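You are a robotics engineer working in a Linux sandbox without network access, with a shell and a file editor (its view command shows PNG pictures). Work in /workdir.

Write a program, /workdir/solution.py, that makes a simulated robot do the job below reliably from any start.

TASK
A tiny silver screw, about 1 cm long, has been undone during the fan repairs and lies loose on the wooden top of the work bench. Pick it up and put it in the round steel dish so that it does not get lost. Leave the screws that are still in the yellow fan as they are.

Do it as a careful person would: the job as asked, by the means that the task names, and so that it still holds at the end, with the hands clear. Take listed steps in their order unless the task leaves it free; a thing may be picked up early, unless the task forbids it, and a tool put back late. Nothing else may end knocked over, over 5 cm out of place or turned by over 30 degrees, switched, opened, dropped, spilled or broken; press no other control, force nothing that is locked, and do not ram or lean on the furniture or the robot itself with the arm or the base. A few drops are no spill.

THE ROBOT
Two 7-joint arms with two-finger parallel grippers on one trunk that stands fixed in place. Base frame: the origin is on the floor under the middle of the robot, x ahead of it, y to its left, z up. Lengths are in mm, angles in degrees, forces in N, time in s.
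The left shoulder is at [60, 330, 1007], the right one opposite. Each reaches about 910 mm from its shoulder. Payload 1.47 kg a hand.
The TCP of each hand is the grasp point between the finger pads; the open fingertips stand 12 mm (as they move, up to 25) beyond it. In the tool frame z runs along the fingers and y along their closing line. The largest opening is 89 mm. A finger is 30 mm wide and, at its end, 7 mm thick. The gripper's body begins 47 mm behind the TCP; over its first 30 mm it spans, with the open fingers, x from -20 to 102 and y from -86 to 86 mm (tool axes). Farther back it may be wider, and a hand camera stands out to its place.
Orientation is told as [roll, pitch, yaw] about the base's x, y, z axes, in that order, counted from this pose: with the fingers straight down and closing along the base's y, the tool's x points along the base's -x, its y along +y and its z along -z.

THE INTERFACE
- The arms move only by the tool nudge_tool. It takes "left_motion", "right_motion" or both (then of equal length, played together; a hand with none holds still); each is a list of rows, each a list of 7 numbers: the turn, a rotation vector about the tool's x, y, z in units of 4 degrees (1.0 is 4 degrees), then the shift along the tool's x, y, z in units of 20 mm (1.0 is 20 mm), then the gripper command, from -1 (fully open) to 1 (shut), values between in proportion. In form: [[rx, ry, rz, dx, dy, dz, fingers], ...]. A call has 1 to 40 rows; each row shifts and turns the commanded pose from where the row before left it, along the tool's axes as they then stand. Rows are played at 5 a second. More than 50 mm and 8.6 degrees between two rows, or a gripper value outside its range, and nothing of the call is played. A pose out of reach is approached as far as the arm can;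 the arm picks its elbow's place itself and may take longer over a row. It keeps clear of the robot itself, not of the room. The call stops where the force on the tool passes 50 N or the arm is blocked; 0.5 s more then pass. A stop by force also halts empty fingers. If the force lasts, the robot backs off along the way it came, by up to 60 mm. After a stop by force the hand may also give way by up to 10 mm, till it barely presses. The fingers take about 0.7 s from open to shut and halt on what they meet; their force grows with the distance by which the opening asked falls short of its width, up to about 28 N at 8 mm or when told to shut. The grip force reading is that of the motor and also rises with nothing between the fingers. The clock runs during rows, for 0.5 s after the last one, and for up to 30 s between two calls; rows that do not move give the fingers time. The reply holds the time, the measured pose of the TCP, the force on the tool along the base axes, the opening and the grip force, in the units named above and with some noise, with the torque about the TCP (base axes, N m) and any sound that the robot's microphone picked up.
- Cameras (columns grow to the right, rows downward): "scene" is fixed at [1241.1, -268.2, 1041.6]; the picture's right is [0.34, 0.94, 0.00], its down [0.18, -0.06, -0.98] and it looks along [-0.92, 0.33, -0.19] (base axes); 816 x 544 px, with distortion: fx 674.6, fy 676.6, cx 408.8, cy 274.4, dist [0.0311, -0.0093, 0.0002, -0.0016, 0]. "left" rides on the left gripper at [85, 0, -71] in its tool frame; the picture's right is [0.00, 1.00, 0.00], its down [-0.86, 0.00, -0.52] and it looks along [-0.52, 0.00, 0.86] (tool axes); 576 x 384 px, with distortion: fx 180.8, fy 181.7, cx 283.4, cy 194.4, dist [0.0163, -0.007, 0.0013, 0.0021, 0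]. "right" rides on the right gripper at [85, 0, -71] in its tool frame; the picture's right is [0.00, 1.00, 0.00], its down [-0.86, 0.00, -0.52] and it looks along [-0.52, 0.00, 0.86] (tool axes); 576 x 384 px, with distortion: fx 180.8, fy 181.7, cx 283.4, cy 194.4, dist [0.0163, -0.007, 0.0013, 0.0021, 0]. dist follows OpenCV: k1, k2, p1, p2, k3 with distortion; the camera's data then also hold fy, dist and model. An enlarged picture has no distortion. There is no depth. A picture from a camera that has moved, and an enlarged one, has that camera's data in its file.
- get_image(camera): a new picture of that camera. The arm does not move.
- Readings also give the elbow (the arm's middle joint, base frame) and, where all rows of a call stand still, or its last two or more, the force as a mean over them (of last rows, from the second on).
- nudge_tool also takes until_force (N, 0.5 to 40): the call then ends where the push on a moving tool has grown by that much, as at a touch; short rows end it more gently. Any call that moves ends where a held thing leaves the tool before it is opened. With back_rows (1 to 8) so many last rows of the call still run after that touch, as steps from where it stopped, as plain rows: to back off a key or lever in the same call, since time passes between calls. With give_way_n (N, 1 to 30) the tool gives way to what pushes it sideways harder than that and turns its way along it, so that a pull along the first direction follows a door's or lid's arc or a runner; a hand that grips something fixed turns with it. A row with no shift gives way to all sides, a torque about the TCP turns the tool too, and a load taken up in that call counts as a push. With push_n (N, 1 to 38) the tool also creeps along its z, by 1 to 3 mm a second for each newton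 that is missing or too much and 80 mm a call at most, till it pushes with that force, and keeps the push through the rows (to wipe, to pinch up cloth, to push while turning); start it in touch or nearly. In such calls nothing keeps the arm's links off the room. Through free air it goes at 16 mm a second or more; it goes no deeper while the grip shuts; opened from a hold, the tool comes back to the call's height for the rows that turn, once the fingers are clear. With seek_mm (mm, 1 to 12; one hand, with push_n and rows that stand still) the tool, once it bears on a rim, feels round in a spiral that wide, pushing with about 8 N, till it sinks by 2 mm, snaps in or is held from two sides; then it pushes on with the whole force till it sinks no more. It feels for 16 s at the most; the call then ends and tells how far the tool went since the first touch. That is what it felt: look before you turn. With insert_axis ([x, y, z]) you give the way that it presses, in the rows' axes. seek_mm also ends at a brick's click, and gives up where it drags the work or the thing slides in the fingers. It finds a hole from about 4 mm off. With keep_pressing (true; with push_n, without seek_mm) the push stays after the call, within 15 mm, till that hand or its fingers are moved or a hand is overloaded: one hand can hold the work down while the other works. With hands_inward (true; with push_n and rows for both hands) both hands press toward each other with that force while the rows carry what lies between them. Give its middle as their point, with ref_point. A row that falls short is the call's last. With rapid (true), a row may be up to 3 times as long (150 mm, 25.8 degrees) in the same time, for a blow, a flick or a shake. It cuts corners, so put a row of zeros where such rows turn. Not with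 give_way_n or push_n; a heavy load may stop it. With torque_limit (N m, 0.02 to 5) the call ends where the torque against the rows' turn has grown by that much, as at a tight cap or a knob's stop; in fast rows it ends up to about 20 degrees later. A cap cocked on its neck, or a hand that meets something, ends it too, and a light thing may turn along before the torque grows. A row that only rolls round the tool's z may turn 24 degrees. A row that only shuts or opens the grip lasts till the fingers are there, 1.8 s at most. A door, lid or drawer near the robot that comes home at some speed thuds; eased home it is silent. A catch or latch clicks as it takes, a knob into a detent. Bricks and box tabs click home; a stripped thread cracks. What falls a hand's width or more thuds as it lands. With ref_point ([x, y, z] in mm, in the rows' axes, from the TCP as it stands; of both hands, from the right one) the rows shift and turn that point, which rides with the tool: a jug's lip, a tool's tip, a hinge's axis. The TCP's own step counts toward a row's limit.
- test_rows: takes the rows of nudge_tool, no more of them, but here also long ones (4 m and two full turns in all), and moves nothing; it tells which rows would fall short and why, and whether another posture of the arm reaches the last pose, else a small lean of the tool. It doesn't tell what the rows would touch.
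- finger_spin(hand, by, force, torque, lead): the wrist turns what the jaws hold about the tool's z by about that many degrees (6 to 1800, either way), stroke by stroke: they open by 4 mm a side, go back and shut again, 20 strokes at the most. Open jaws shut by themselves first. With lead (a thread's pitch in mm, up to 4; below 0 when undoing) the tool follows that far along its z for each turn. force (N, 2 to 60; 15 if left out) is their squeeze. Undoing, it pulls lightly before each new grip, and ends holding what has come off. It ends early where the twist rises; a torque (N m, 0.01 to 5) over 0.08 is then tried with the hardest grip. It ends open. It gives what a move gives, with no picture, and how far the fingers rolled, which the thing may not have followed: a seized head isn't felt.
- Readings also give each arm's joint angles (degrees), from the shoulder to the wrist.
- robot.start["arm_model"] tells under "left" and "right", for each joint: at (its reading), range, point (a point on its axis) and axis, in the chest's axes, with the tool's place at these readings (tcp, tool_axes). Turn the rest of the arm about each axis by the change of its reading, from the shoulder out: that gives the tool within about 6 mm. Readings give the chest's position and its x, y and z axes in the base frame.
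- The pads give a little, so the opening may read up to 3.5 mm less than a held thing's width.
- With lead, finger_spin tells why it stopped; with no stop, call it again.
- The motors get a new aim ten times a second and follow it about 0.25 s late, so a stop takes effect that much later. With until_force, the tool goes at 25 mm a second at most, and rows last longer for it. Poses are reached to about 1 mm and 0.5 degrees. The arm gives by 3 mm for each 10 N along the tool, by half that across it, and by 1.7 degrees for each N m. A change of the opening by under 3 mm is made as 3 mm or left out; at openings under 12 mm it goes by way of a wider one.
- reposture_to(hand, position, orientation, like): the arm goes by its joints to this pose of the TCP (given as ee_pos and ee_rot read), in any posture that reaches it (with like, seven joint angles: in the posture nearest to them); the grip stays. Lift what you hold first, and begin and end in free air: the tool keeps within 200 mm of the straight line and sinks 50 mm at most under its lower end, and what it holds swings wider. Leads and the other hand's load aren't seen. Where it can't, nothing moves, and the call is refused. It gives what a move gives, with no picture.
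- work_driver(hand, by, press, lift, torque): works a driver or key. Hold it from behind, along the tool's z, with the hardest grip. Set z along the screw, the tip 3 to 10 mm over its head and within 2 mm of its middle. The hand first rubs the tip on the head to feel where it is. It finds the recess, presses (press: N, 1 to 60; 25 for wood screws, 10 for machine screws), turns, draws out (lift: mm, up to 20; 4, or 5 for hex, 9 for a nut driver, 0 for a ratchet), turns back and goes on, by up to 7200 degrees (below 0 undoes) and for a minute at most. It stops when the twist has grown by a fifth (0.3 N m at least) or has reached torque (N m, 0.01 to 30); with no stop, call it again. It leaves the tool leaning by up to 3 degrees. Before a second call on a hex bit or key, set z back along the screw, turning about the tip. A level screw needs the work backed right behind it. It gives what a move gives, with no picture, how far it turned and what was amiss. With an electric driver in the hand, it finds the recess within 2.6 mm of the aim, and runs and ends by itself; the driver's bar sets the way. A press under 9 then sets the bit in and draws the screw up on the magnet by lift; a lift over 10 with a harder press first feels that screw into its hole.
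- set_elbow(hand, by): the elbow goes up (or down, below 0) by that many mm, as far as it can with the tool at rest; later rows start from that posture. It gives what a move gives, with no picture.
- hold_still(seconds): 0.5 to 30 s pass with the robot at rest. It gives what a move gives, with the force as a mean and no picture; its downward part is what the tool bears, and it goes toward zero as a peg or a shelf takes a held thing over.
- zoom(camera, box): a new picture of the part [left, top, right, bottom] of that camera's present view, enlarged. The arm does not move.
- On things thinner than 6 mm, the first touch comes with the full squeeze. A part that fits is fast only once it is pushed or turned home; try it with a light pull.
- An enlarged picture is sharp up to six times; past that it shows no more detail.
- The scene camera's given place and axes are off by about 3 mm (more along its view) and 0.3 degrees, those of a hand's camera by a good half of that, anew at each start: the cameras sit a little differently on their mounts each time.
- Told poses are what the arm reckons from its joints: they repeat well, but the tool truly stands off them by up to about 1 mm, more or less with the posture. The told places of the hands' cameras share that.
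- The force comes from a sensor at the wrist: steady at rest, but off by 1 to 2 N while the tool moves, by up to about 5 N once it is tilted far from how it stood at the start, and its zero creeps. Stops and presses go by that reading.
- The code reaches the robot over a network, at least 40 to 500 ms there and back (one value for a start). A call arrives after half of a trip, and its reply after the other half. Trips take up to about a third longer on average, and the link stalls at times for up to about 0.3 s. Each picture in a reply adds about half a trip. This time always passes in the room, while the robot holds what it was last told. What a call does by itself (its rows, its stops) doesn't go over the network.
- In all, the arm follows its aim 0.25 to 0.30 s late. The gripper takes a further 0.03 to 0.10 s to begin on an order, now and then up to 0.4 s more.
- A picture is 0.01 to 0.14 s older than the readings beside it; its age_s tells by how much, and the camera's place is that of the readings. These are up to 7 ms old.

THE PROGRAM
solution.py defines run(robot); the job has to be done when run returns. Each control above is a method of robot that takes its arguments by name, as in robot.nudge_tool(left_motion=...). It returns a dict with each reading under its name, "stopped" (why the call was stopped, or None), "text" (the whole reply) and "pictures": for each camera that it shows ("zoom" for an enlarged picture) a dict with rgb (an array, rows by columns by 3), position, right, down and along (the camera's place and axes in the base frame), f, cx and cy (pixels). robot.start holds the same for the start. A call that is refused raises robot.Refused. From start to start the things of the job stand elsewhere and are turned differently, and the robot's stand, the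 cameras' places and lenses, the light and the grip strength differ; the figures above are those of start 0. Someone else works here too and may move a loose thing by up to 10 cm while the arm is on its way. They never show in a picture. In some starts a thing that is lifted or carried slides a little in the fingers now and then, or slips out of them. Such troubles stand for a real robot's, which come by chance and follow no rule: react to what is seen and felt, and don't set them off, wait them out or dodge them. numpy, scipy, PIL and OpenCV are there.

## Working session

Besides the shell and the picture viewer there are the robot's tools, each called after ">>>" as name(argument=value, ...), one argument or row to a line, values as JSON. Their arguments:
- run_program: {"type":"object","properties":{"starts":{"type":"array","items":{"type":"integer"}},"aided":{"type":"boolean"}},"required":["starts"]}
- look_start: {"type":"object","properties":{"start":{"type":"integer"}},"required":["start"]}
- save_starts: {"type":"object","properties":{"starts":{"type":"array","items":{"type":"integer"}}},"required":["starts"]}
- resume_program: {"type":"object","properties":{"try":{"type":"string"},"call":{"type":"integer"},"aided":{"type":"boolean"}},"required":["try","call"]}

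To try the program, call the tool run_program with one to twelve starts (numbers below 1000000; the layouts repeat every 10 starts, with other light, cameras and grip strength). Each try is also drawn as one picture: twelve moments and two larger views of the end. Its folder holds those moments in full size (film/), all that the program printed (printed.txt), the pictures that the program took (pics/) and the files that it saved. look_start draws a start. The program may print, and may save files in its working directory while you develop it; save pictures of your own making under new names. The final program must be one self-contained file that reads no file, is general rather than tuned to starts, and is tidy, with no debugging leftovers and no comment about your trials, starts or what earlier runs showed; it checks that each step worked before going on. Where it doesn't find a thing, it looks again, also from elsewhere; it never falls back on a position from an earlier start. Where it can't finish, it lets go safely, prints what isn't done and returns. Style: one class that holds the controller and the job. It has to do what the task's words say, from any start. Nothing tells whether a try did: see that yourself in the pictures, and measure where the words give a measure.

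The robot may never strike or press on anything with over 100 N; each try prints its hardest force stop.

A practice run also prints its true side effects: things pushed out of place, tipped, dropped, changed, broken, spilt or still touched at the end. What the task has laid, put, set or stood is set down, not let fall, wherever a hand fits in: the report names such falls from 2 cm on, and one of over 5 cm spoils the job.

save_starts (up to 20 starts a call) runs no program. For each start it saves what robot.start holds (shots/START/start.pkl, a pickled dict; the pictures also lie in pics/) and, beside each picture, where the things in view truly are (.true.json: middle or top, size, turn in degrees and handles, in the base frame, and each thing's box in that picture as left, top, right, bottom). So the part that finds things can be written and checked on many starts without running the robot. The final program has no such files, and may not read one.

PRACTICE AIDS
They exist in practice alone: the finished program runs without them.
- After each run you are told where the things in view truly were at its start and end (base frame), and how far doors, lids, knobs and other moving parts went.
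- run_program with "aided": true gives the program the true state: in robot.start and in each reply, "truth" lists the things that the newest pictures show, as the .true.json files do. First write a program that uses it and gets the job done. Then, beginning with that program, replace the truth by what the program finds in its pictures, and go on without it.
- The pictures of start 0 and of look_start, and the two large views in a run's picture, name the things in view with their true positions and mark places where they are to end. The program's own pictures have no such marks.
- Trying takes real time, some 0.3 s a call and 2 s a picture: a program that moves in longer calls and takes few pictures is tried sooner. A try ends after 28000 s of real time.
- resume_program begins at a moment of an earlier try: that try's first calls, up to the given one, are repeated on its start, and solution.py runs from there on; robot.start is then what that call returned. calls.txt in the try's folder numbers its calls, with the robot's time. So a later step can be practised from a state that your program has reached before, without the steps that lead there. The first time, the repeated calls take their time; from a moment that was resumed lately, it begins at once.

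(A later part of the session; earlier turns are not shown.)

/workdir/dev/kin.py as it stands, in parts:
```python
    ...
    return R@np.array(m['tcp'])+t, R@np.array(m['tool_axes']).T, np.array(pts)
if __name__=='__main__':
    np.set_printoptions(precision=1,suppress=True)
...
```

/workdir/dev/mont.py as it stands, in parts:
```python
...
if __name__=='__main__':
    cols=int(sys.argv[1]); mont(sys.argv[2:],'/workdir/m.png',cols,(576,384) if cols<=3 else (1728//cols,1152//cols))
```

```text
{'name': 'spare fan screw 1', 'centre': [644.0, 237.0, 773.0], 'size': [7.0, 7.0, 11.0], 'yaw': -124.0, 'tilt': 0, 'foot_top_z': [767.0, 778.0]}

start 7: the program ran to its end; ended at 45 s after 56 calls; force stops 0; side effects: none; picture: runs/004_start7/film.png
truly, at the start (base frame, mm): spare fan screw 1 middle [621.0, 72.0, 765.0], turned 72.0 degrees; screw dish middle [663.0, 259.0, 772.0], turned -69.0 degrees
truly, at the end (base frame, mm): spare fan screw 1 middle [663.0, 259.0, 773.0], turned 88.0 degrees; screw dish middle [663.0, 259.0, 772.0], turned -69.0 degrees; tester screwdriver middle [940.0, 113.0, 768.0], turned -9.0 degrees; paint brush middle [939.0, 222.0, 768.0], turned 6.0 degrees; dust cloth middle [929.0, 399.0, 761.0], its own corners [[817.0, 491.0, 761.0], [834.0, 296.0, 761.0], [1031.0, 311.0, 761.0], [1015.0, 507.0, 761.0]], 100% lying open; desk fan screw 1 middle [928.0, -2.0, 792.0], turned 1.0 degrees
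truly, parts that move: tool drawer slides from 0 (shut) to 320 (open) mm: 0 at the start, 0 to 0 on the way, 0 at the end; desk fan switch slides from 0 (shut) to 12 (open) mm: 0 at the start, 0 to 0 on the way, 0 at the end; desk fan impeller turns from 0 (shut) to 360 (open) degrees: -0 at the start, -0 to -0 on the way, -0 at the end
ance left [621.  72.   0.  35.   0.]
left go [621.  72. 130.  35.   0.] err [ 0.7  0.4 -0.2] slack 86 [22.2, 31.3, 3.3, 82.8, -1.9, 65.9, -143.5] w 26.0  20.8
left go [621.  72.  70.  35.   0.] err [-1.1 -0.2  0.3] slack 99 [21.8, 34.6, 3.8, 87.5, -2.6, 58.0, -143.6] w 26.0  22.2
{'name': 'spare fan screw 1', 'centre': [621.0, 72.0, 765.0], 'size': [7.0, 7.0, 11.0], 'yaw': 72.0, 'tilt': 0, 'foot_top_z': [760.0, 771.0]}
left go [621.  72.  20.  35.   0.] err [ 1.1  0.  -0.4] slack 106 [22.9, 39.0, 2.1, 89.1, -1.7, 52.0, -144.2] w 26.0  24.1
left go [621.  72.   4.  35.   0.] err [-1.1 -0.1 -0.1] slack 107 [23.0, 40.2, 2.2, 90.0, -1.9, 50.0, -143.5] w 26.0  25.8
left go [621.  72.   4.  35.   0.] err [ 0.4  0.2 -0.1] slack 107 [22.9, 40.4, 2.3, 89.6, -1.9, 50.1, -144.0] w 26.0  26.8
left go [621.  72.  -8.  35.   0.] err [ 0.1 -0.6  8.2] slack 107 [22.9, 40.7, 2.4, 89.7, -2.0, 49.7, -143.9] w 26.0 stopped in row 4 (left hand): the force on the tool changed by as much as was asked; the commanded pose now lies on the row's line, as far along as th 28.2
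left go [621.1  71.4   1.2  35.    0. ] err [0.  0.2 0. ] slack 106 [22.9, 40.6, 2.3, 89.7, -2.0, 49.8, -143.4] w 26.0  29.2
jaws 0 | t 30.9 [621.1, 71.6, 786.2] [0.0, 0.0, 10.6] F [0.0, 0.1, -0.1] w 6.8 27.6 stop None []
left go [621.1  71.4  38.   35.    0. ] err [-0.2  0.2  0.3] slack 103 [22.5, 37.2, 2.9, 88.8, -2.2, 54.1, -143.8] w 6.8  32.6
stance left [663. 259.   0.  35.   0.]
left go [663. 259.  38.  35.   0.] err [-0.3 -0.3 -0.2] slack 114 [9.7, 35.4, -3.7, 91.9, 2.8, 52.9, -146.7] w 6.8  35.8
left go [663. 259.  14.  35.   0.] err [-0.4  0.3 -1. ] slack 116 [9.7, 37.5, -3.6, 93.0, 2.4, 49.6, -146.4] w 6.8  37.5
left go [663. 259.  -8.  35.   0.] err [ 0.9  0.2 16.3] slack 117 [9.0, 38.1, -3.0, 92.9, 3.0, 49.0, -147.0] w 6.8 stopped in row 5 (left hand): the force on the tool changed by as much as was asked; the commanded pose now lies on the row's line, as far along as th 39.1
floor [663.9 259.2   8.3  35.    0. ]
left go [663.9 259.2   9.3  35.    0. ] err [ 0.1  0.  -0.1] slack 116 [9.6, 38.1, -3.4, 92.7, 2.3, 49.3, -146.4] w 6.8  40.1
jaws 18 | t 41.4 [664.0, 259.2, 794.2] [0.2, -0.2, 28.3] F [0.1, 0.1, -0.1] w 18.0 0.1 stop None []
left go [663.9 259.2 110.   35.    0. ] err [-0.4  0.3  0.3] slack 100 [8.6, 30.3, -2.5, 87.5, 1.6, 62.3, -146.0] w 18.0  44.0
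{'name': 'spare fan screw 1', 'centre': [663.0, 259.0, 773.0], 'size': [7.0, 7.0, 11.0], 'yaw': 88.0, 'tilt': 1, 'foot_top_z': [767.0, 778.0]}

start 8: the program ran to its end; ended at 66 s after 56 calls; force stops 0; side effects: none; picture: runs/004_start8/film.png
truly, at the start (base frame, mm): spare fan screw 1 middle [502.0, -177.0, 765.0], turned -37.0 degrees; screw dish middle [656.0, -36.0, 772.0], turned 0.0 degrees
truly, at the end (base frame, mm): spare fan screw 1 middle [656.0, -36.0, 773.0], turned -21.0 degrees; screw dish middle [656.0, -36.0, 772.0], turned 0.0 degrees; desk fan screw 1 middle [876.0, -17.0, 792.0], turned -4.0 degrees; desk fan screw 4 middle [867.0, -169.0, 792.0], turned -4.0 degrees; tester screwdriver middle [898.0, 97.0, 768.0], turned -14.0 degrees; desk fan motor cage middle [947.0, -107.0, 843.0], turned -4.0 degrees; desk fan impeller middle [948.0, -98.0, 797.0], turned to -0.0 degrees (shut 0.0, open 360.0); desk fan middle [948.0, -98.0, 776.0], turned -4.0 degrees; paint brush middle [907.0, 205.0, 768.0], turned 1.0 degrees; spares drawer middle [699.0, -378.0, 644.0], slid to 0.0 (shut 0.0, open 320.0); desk fan cord middle [910.0, -374.0, 784.0]
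truly, parts that move: tool drawer slides from 0 (shut) to 320 (open) mm: 0 at the start, 0 to 0 on the way, 0 at the end; spares drawer slides from 0 (shut) to 320 (open) mm: 0 at the start, 0 to 0 on the way, 0 at the end; desk fan switch slides from 0 (shut) to 12 (open) mm: 0 at the start, 0 to 0 on the way, 0 at the end; desk fan impeller turns from 0 (shut) to 360 (open) degrees: -0 at the start, -0 to -0 on the way, -0 at the end
eft go [ 502. -177.  130.   35.    0.] err [ 0.9 -1.1  0. ] slack 33 [46.9, 46.2, 3.4, 58.3, -2.2, 75.8, -143.6] w 26.0  29.2
left go [ 502. -177.   70.   35.    0.] err [0.1 0.7 0.5] slack 45 [48.2, 47.3, 1.1, 66.2, -1.1, 66.5, -144.6] w 26.0  31.4
{'name': 'spare fan screw 1', 'centre': [502.0, -177.0, 765.0], 'size': [7.0, 7.0, 11.0], 'yaw': -37.0, 'tilt': 0, 'foot_top_z': [760.0, 771.0]}
left go [ 502. -177.   20.   35.    0.] err [ 0.1 -0.1  0.3] slack 51 [47.9, 50.7, 1.6, 68.7, -1.6, 60.6, -144.2] w 26.0  34.7
left go [ 502. -177.    4.   35.    0.] err [ 0.2  0.1 -0.3] slack 52 [47.5, 52.2, 2.0, 68.8, -1.5, 59.2, -144.4] w 26.0  38.2
left go [ 502. -177.    4.   35.    0.] err [ 0.2  0.1 -0.2] slack 52 [47.5, 52.1, 2.0, 68.8, -1.5, 59.2, -144.4] w 26.0  39.6
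left go [ 502. -177.   -8.   35.    0.] err [-0.3  0.1  8.6] slack 52 [47.8, 52.1, 1.9, 69.4, -1.9, 58.4, -144.1] w 26.0 stopped in row 4 (left hand): the force on the tool changed by as much as was asked; the commanded pose now lies on the row's line, as far along as th 41.3
left go [ 501.7 -176.9    1.6   35.     0. ] err [ 0.1  0.  -0.1] slack 52 [47.8, 52.0, 1.9, 69.5, -1.9, 58.4, -144.0] w 26.0  42.7
jaws 0 | t 45.5 [501.9, -176.8, 786.7] [0.2, -0.1, -13.7] F [-0.1, -0.1, 0.1] w 6.8 27.9 stop None []
left go [ 501.7 -176.9   38.    35.     0. ] err [-0.3 -0.1 -0.2] slack 49 [47.3, 49.6, 2.5, 67.6, -1.9, 63.1, -143.9] w 6.8  47.5
stance left [656. -36.   0.  35.   0.]
left go [656. -36.  38.  35.   0.] err [ 0.8 -0.6  0.3] slack 22 [31.8, 58.1, -0.4, 52.3, 0.3, 69.6, -145.4] w 6.8  52.2
left go [656. -36.  14.  35.   0.] err [-0.3  0.2  0. ] slack 24 [31.7, 59.1, -0.2, 54.5, 0.2, 66.4, -144.9] w 6.8  55.3
left go [656. -36.  -8.  35.   0.] err [-0.1 -0.3 16.8] slack 25 [31.5, 59.2, 0.0, 55.2, 0.3, 65.3, -145.0] w 6.8 stopped in row 5 (left hand): the force on the tool changed by as much as was asked; the commanded pose now lies on the row's line, as far along as th 57.2
floor [655.9 -36.3   8.8  35.    0. ]
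left go [655.9 -36.3   9.8  35.    0. ] err [ 0.2 -0.1 -0.2] slack 24 [31.6, 59.8, 0.0, 54.1, 0.0, 66.3, -145.3] w 6.8  58.6
jaws 18 | t 60.6 [656.0, -36.3, 794.6] [0.1, 0.1, 3.1] F [0.3, 0.2, 0.0] w 18.0 0.2 stop None []
left go [655.9 -36.3 110.   35.    0. ] err [-0.2 -0.3 -0.7] slack 11 [31.5, 55.7, 0.6, 45.0, -1.0, 79.1, -144.4] w 18.0  63.5
{'name': 'spare fan screw 1', 'centre': [656.0, -36.0, 773.0], 'size': [7.0, 7.0, 11.0], 'yaw': -21.0, 'tilt': 0, 'foot_top_z': [767.0, 778.0]}

start 9: the program ran to its end; ended at 50 s after 56 calls; force stops 0; side effects: none; picture: runs/004_start9/film.png
truly, at the start (base frame, mm): spare fan screw 1 middle [640.0, -177.0, 765.0], turned -133.0 degrees; screw dish middle [588.0, -93.0, 772.0], turned -112.0 degrees; spares drawer middle [670.0, -388.0, 644.0], slid to 0.0 (shut 0.0, open 320.0); tester screwdriver middle [886.0, 79.0, 768.0], turned -16.0 degrees; tool drawer middle [727.0, 199.0, 644.0], slid to 0.0 (shut 0.0, open 320.0)
truly, at the end (base frame, mm): spare fan screw 1 middle [588.0, -92.0, 772.0], turned -116.0 degrees; screw dish middle [588.0, -93.0, 772.0], turned -112.0 degrees; desk fan switch middle [924.0, -102.0, 905.0], slid to 0.0 (shut 0.0, open 12.0); desk fan motor cage middle [927.0, -126.0, 843.0], turned -6.0 degrees; tester screwdriver middle [886.0, 79.0, 768.0], turned -16.0 degrees; desk fan impeller middle [928.0, -117.0, 797.0], turned to -0.0 degrees (shut 0.0, open 360.0); desk fan middle [928.0, -117.0, 776.0], turned -6.0 degrees; tool drawer middle [727.0, 199.0, 644.0], slid to 0.0 (shut 0.0, open 320.0); desk fan cord middle [881.0, -392.0, 784.0]; paint brush middle [898.0, 187.0, 768.0], turned -1.0 degrees; desk fan plug middle [890.0, -396.0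, 767.0], turned 94.0 degrees
truly, parts that move: spares drawer slides from 0 (shut) to 320 (open) mm: 0 at the start, 0 to 0 on the way, 0 at the end; tool drawer slides from 0 (shut) to 320 (open) mm: 0 at the start, 0 to 0 on the way, 0 at the end; desk fan switch slides from 0 (shut) to 12 (open) mm: 0 at the start, 0 to 0 on the way, 0 at the end; desk fan impeller turns from 0 (shut) to 360 (open) degrees: -0 at the start, -0 to -0 on the way, -0 at the end
   0.] err [-0.6  0.4 -0.7] slack 103 [16.8, 27.5, -2.4, 88.6, 0.9, 63.9, -145.6] w 26.0  21.4
right go [ 640. -177.   70.  325.    0.] err [ 0.2 -0.1  0.9] slack 117 [16.0, 31.3, -1.6, 92.8, 1.2, 56.0, -145.9] w 26.0  23.1
{'name': 'spare fan screw 1', 'centre': [640.0, -177.0, 765.0], 'size': [7.0, 7.0, 11.0], 'yaw': -133.0, 'tilt': 0, 'foot_top_z': [760.0, 771.0]}
right go [ 640. -177.   20.  325.    0.] err [-0.7  0.7 -0.5] slack 123 [15.6, 35.5, -1.0, 95.0, 1.0, 49.5, -145.7] w 26.0  25.6
right go [ 640. -177.    4.  325.    0.] err [ 0.8 -0.6  0.1] slack 124 [15.4, 37.2, -0.9, 95.1, 1.0, 47.8, -145.4] w 26.0  28.2
right go [ 640. -177.    4.  325.    0.] err [-0.4  0.4  0.2] slack 124 [15.8, 37.0, -1.1, 95.3, 0.4, 47.7, -145.2] w 26.0  29.3
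right go [ 640. -177.   -8.  325.    0.] err [-0.1 -0.8  8.3] slack 125 [15.3, 37.4, -0.8, 95.4, 0.8, 47.3, -145.7] w 26.0 stopped in row 3 (right hand): the force on the tool changed by as much as was asked; the commanded pose now lies on the row's line, as far along as t 30.8
right go [ 639.9 -177.8    1.3  325.     0. ] err [0.1 0.2 0.3] slack 125 [15.4, 37.3, -0.8, 95.3, 0.9, 47.4, -145.3] w 26.0  31.9
jaws 0 | t 34.3 [640.0, -177.6, 786.6] [0.1, 0.1, -20.6] F [0.1, 0.1, 0.1] w 6.8 22.0 stop None []
right go [ 639.9 -177.8   38.   325.     0. ] err [0.2 0.6 0.2] slack 122 [15.0, 33.8, -0.4, 94.4, 0.5, 51.8, -145.5] w 6.8  36.0
stance right [588. -93.   0. 325.   0.]
right go [588. -93.  38. 325.   0.] err [ 0.1  0.  -0.4] slack 142 [21.1, 30.2, 3.6, 100.5, -2.6, 49.4, -143.1] w 6.8  38.8
right go [588. -93.  14. 325.   0.] err [ 0.2 -0.4 -0.2] slack 145 [21.0, 32.5, 3.7, 101.2, -3.0, 46.4, -142.9] w 6.8  41.1
right go [588. -93.  -8. 325.   0.] err [ 0.   0.6 16.4] slack 146 [20.5, 33.1, 4.1, 101.3, -2.8, 45.6, -143.6] w 6.8 stopped in row 5 (right hand): the force on the tool changed by as much as was asked; the commanded pose now lies on the row's line, as far along as t 42.9
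floor [588.  -92.4   8.4 325.    0. ]
right go [588.  -92.4   9.4 325.    0. ] err [ 0.1 -0.2 -0.2] slack 145 [20.7, 33.0, 3.9, 101.3, -2.9, 45.8, -143.1] w 6.8  44.1
jaws 18 | t 45.5 [588.1, -92.5, 794.4] [0.0, 0.0, -10.8] F [-0.1, -0.1, 0.1] w 17.9 0.1 stop None []
right go [588.  -92.4 110.  325.    0. ] err [-0.9 -0.5  0.2] slack 128 [19.6, 24.4, 5.4, 96.8, -2.6, 58.9, -143.3] w 17.9  48.3
{'name': 'spare fan screw 1', 'centre': [588.0, -92.0, 772.0], 'size': [7.0, 7.0, 11.0], 'yaw': -116.0, 'tilt': 0, 'foot_top_z': [767.0, 778.0]}

start 14: the program ran to its end; ended at 58 s after 56 calls; force stops 0; side effects: screw dish was pushed out of place; picture: runs/004_start14/film.png
truly, at the start (base frame, mm): spare fan screw 1 middle [705.0, -258.0, 765.0], turned 105.0 degrees; screw dish middle [674.0, 20.0, 772.0], turned 100.0 degrees
truly, at the end (base frame, mm): spare fan screw 1 middle [731.0, -219.0, 762.0], turned 91.0 degrees; screw dish middle [675.0, 85.0, 772.0], turned 98.0 degrees; tester screwdriver middle [875.0, 154.0, 768.0], turned -8.0 degrees; desk fan screw 4 middle [869.0, -114.0, 792.0], turned 2.0 degrees; desk fan switch middle [936.0, -22.0, 905.0], slid to 0.0 (shut 0.0, open 12.0); desk fan motor cage middle [943.0, -45.0, 843.0], turned 2.0 degrees; desk fan impeller middle [943.0, -36.0, 797.0], turned to -0.0 degrees (shut 0.0, open 360.0); desk fan middle [943.0, -36.0, 776.0], turned 2.0 degrees; tool drawer middle [702.0, 252.0, 644.0], slid to 0.0 (shut 0.0, open 320.0); paint brush middle [873.0, 262.0, 768.0], turned 7.0 degrees; desk fan cord middle [932.0, -314.0, 784.0]
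truly, parts that move: tool drawer slides from 0 (shut) to 320 (open) mm: 0 at the start, 0 to 0 on the way, 0 at the end; spares drawer slides from 0 (shut) to 320 (open) mm: 0 at the start, 0 to 0 on the way, 0 at the end; desk fan switch slides from 0 (shut) to 12 (open) mm: 0 at the start, 0 to 0 on the way, 0 at the end; desk fan impeller turns from 0 (shut) to 360 (open) degrees: -0 at the start, -0 to -0 on the way, -0 at the end
70.  325.    0.] err [ 0.1 -0.3 -0.4] slack 68 [8.9, 41.5, -3.6, 76.2, 2.5, 62.3, -146.4] w 26.0  25.9
{'name': 'spare fan screw 1', 'centre': [705.0, -258.0, 765.0], 'size': [7.0, 7.0, 11.0], 'yaw': 105.0, 'tilt': 0, 'foot_top_z': [760.0, 771.0]}
right go [ 705. -258.   20.  325.    0.] err [0.3 0.7 0.3] slack 74 [8.4, 45.5, -2.8, 77.8, 2.6, 57.1, -146.4] w 26.0  28.6
right go [ 705. -258.    4.  325.    0.] err [-0.4 -0.7  0. ] slack 75 [9.9, 46.4, -4.9, 79.1, 4.1, 54.5, -147.3] w 26.0  31.4
right go [ 705. -258.    4.  325.    0.] err [0.1 0.5 0.2] slack 75 [9.9, 46.6, -4.8, 78.9, 4.1, 54.6, -147.2] w 26.0  32.6
right go [ 705. -258.   -8.  325.    0.] err [-0.1 -0.2  8.5] slack 76 [9.6, 47.1, -4.6, 78.4, 4.3, 54.9, -147.4] w 26.0 stopped in row 4 (right hand): the force on the tool changed by as much as was asked; the commanded pose now lies on the row's line, as far along as t 34.2
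right go [ 704.9 -258.2    1.5  325.     0. ] err [0.  0.  0.2] slack 75 [9.5, 46.4, -4.5, 79.6, 4.4, 53.7, -147.5] w 26.0  35.4
jaws 0 | t 37.7 [704.6, -258.4, 786.3] [0.4, -0.2, -28.6] F [0.2, 0.1, 0.0] w 7.3 24.0 stop None []
right go [ 704.9 -258.2   38.   325.     0. ] err [0.4 0.1 0.3] slack 73 [9.3, 44.1, -4.3, 77.2, 3.7, 59.2, -147.1] w 7.3  39.5
stance right [674.  20.   0. 325.   5.]
right go [670.7  20.3  38.  325.    5. ] err [  25.9 -188.9   -0.7] slack 37 [16.0, 43.9, -1.8, 77.7, 0.0, 57.2, -144.4] w 0.0 stopped in row 5 (right hand): the held thing left the tool; the commanded pose is now the measured one 42.2
right go [674.  20.  14. 325.   5.] err [ 0.2  0.6 -0.5] slack 36 [28.8, 56.0, 3.3, 61.0, -6.4, 59.2, -140.9] w 0.0  49.0
right go [674.  20.  -8. 325.   5.] err [ 0.1 -0.7 22.1] slack 37 [28.7, 55.8, 3.3, 61.4, -6.5, 59.0, -141.0] w 0.0 stopped in row 3 (right hand): the force on the tool changed by as much as was asked; the commanded pose now lies on the row's line, as far along as t 50.4
floor [674.12635786  19.29286145  14.08779641 325.           5.        ]
right go [674.1  19.3  15.1 325.    5. ] err [-0.4  0.1 -1. ] slack 37 [28.9, 55.5, 3.2, 62.1, -6.9, 58.5, -141.1] w 0.0  51.6
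jaws 18 | t 53.3 [671.7, 19.3, 801.4] [-0.2, -5.3, -5.0] F [0.5, -0.3, 0.2] w 17.9 0.0 stop None []
right go [665.9  20.1 110.  325.    5. ] err [ 0.4  0.3 -0.5] slack 31 [28.6, 48.8, 4.5, 58.0, -6.7, 69.4, -141.4] w 17.9  55.9
{'name': 'spare fan screw 1', 'centre': [731.0, -219.0, 762.0], 'size': [7.0, 7.0, 11.0], 'yaw': 91.0, 'tilt': 74, 'foot_top_z': [757.0, 768.0]}
```

```bash
cd /workdir; cat > dev/show.py <<'EOF'
import sys,pickle,numpy as np,cv2
def sheet(ims,cols,size,out='/workdir/m.png'):
    rows=(len(ims)+cols-1)//cols; W=np.zeros((rows*size[1],cols*size[0],3),np.uint8)
    for k,(t,im) in enumerate(ims):
        s=min(size[0]/im.shape[1],size[1]/im.shape[0]); im=cv2.resize(np.ascontiguousarray(im),(int(im.shape[1]*s),int(im.shape[0]*s)),interpolation=cv2.INTER_AREA if s<1 else cv2.INTER_CUBIC)
        cv2.putText(im,t,(3,14),0,.45,(255,255,0),1)
        y,x=(k//cols)*size[1],(k%cols)*size[0]; W[y:y+im.shape[0],x:x+im.shape[1]]=im
    cv2.imwrite(out,W[...,::-1])
if __name__=='__main__':
    cols=int(sys.argv[1]); tags=sys.argv[2].split(','); ims=[]
    for r in sys.argv[3:]:
        for i,l in enumerate(pickle.load(open(r+'/log.pkl','rb'))):
            if l[0] in tags or l[0]+':'+l[1][-1] in tags or tags==['all']: ims.append((f'{r.split("/")[-1]} {i} {l[0]} {l[1]}',l[2]['rgb']))
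    sheet(ims,cols,(min(576,1728//cols),min(384,1152//cols)))
EOF
python3 dev/show.py 3 high,hover,near,straddle,held,overdish runs/004_start1; python3 - <<'EOF'
import pickle
for r in ('1','14'):
  for l in pickle.load(open(f'/workdir/runs/004_start{r}/log.pkl','rb'))[20:]:
    print(r,l[0],l[1],l[3]['time'],[(t['name'][:11],t['centre'],t.get('tilt')) for t in l[3]['truth'] if t['name'] in('spare fan screw 1','screw dish')])
EOF
```

```text
Traceback (most recent call last):
  File "<stdin>", line 4, in <module>
KeyError: 'time'
```

View /workdir/m.png

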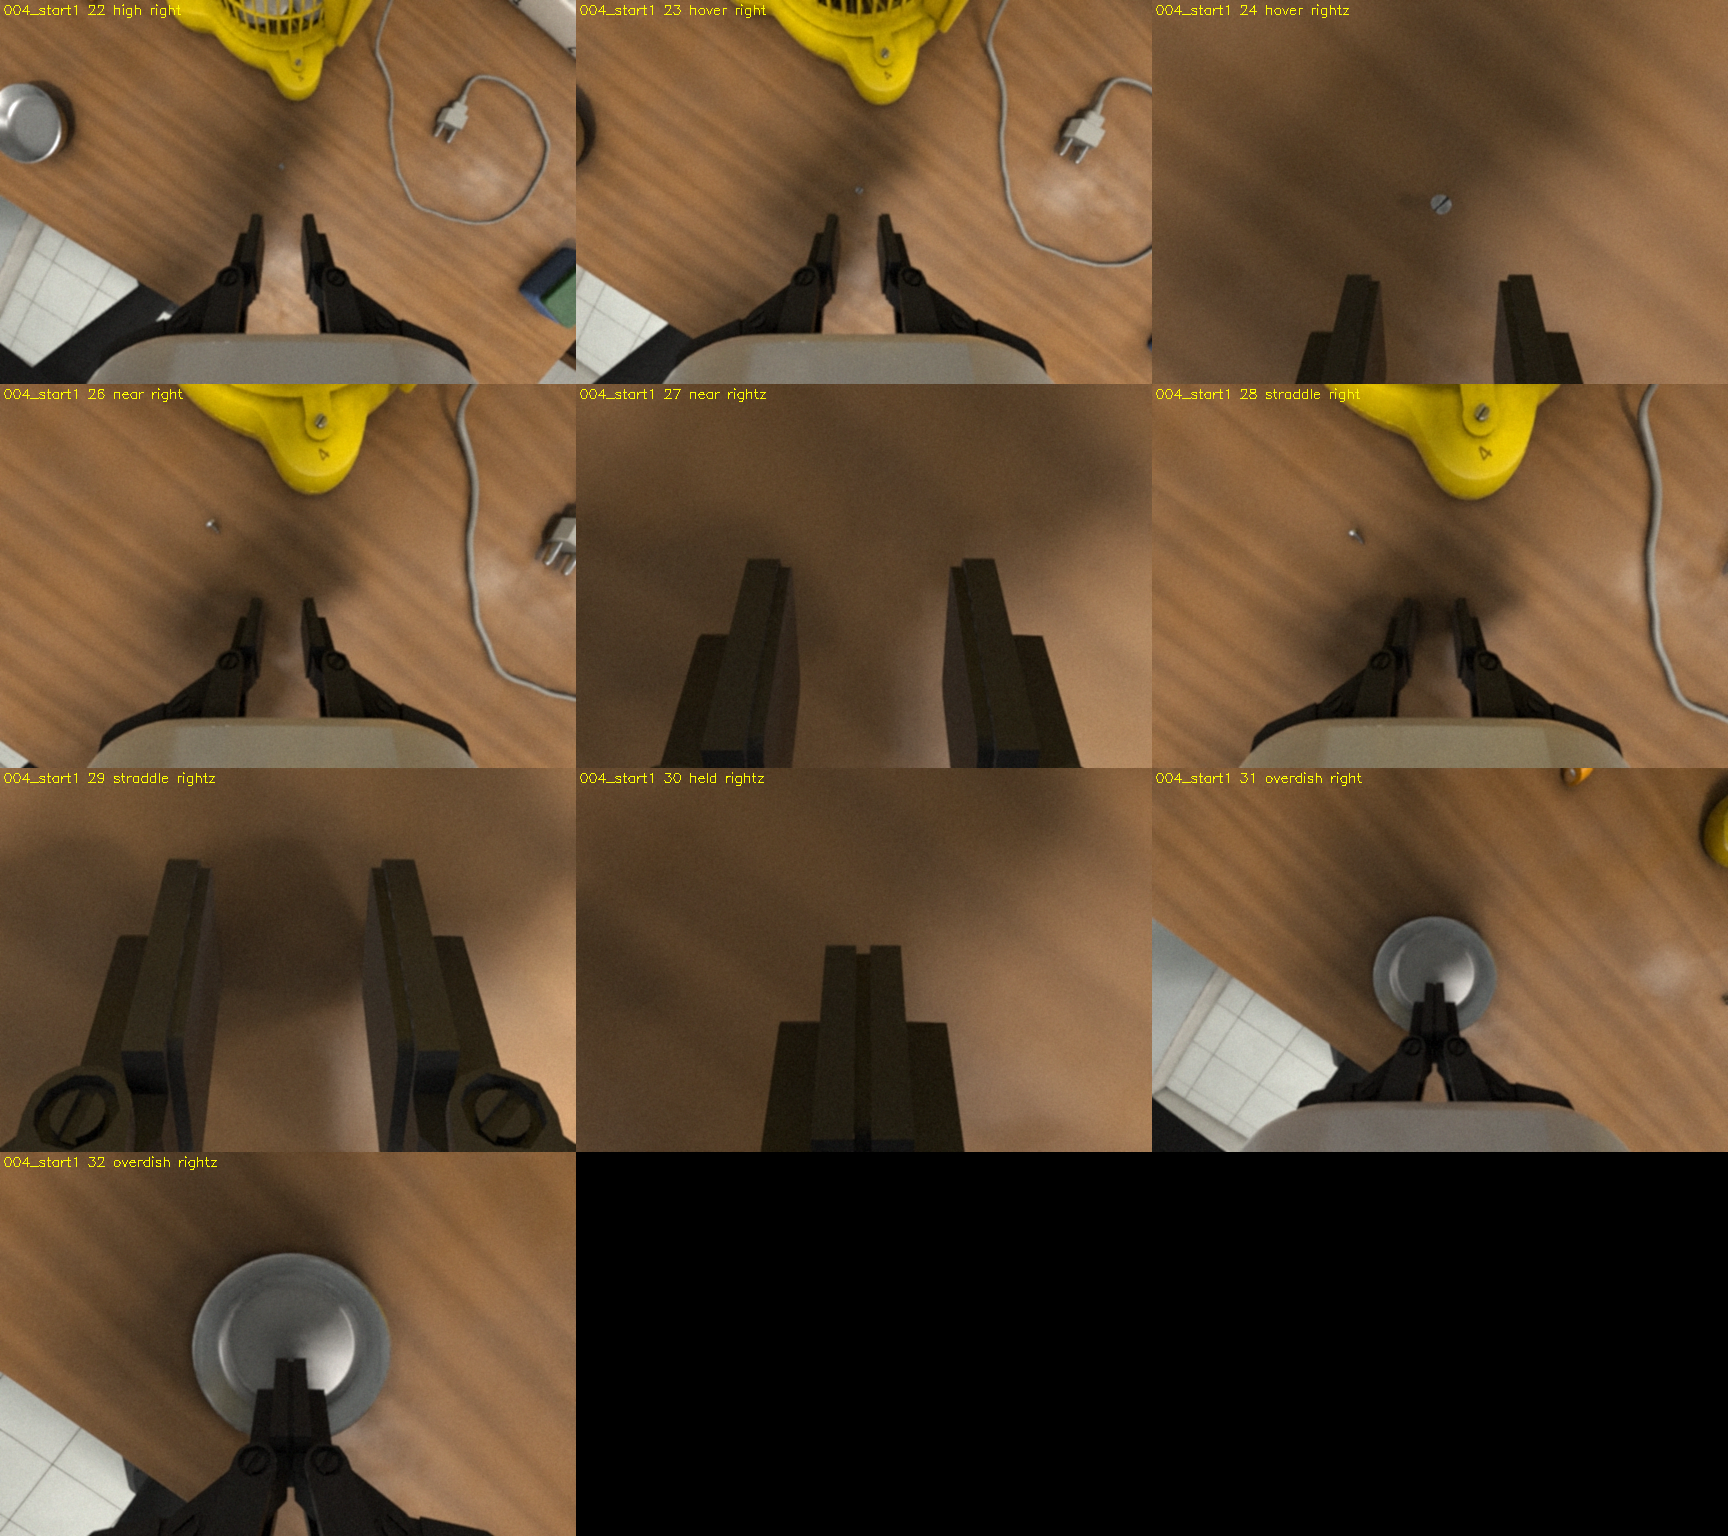

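View /workdir/runs/004_start14/film.png

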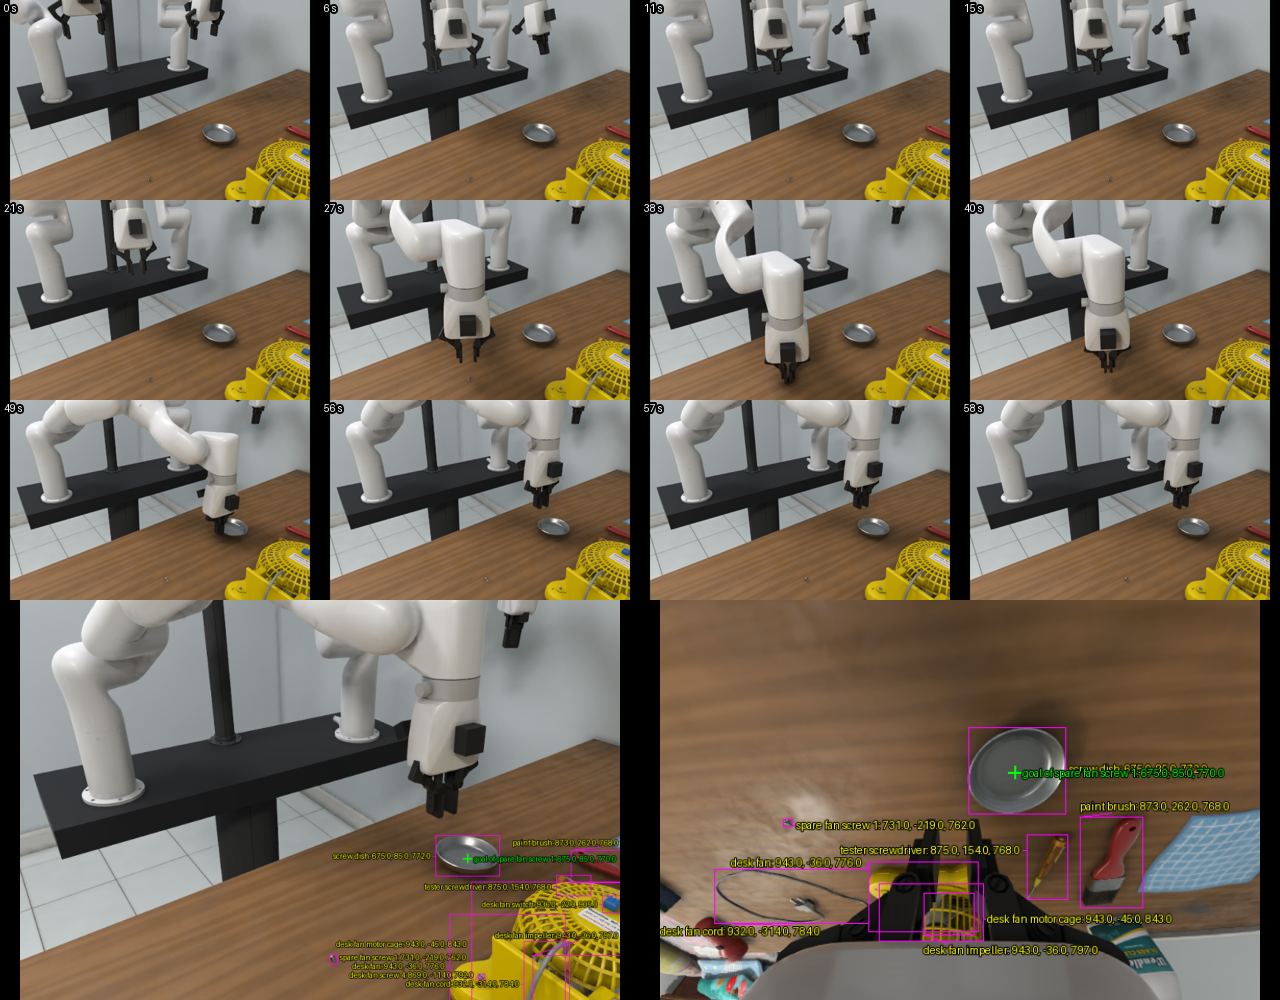

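```bash
cd /workdir; python3 dev/show.py 3 survey,tile runs/004_start6; cp m.png m0.png;  python3 dev/show.py 5 tips,straddle:z,done:z runs/004_start{0,2,5,6,8,9}
```

```text
(no output)
```

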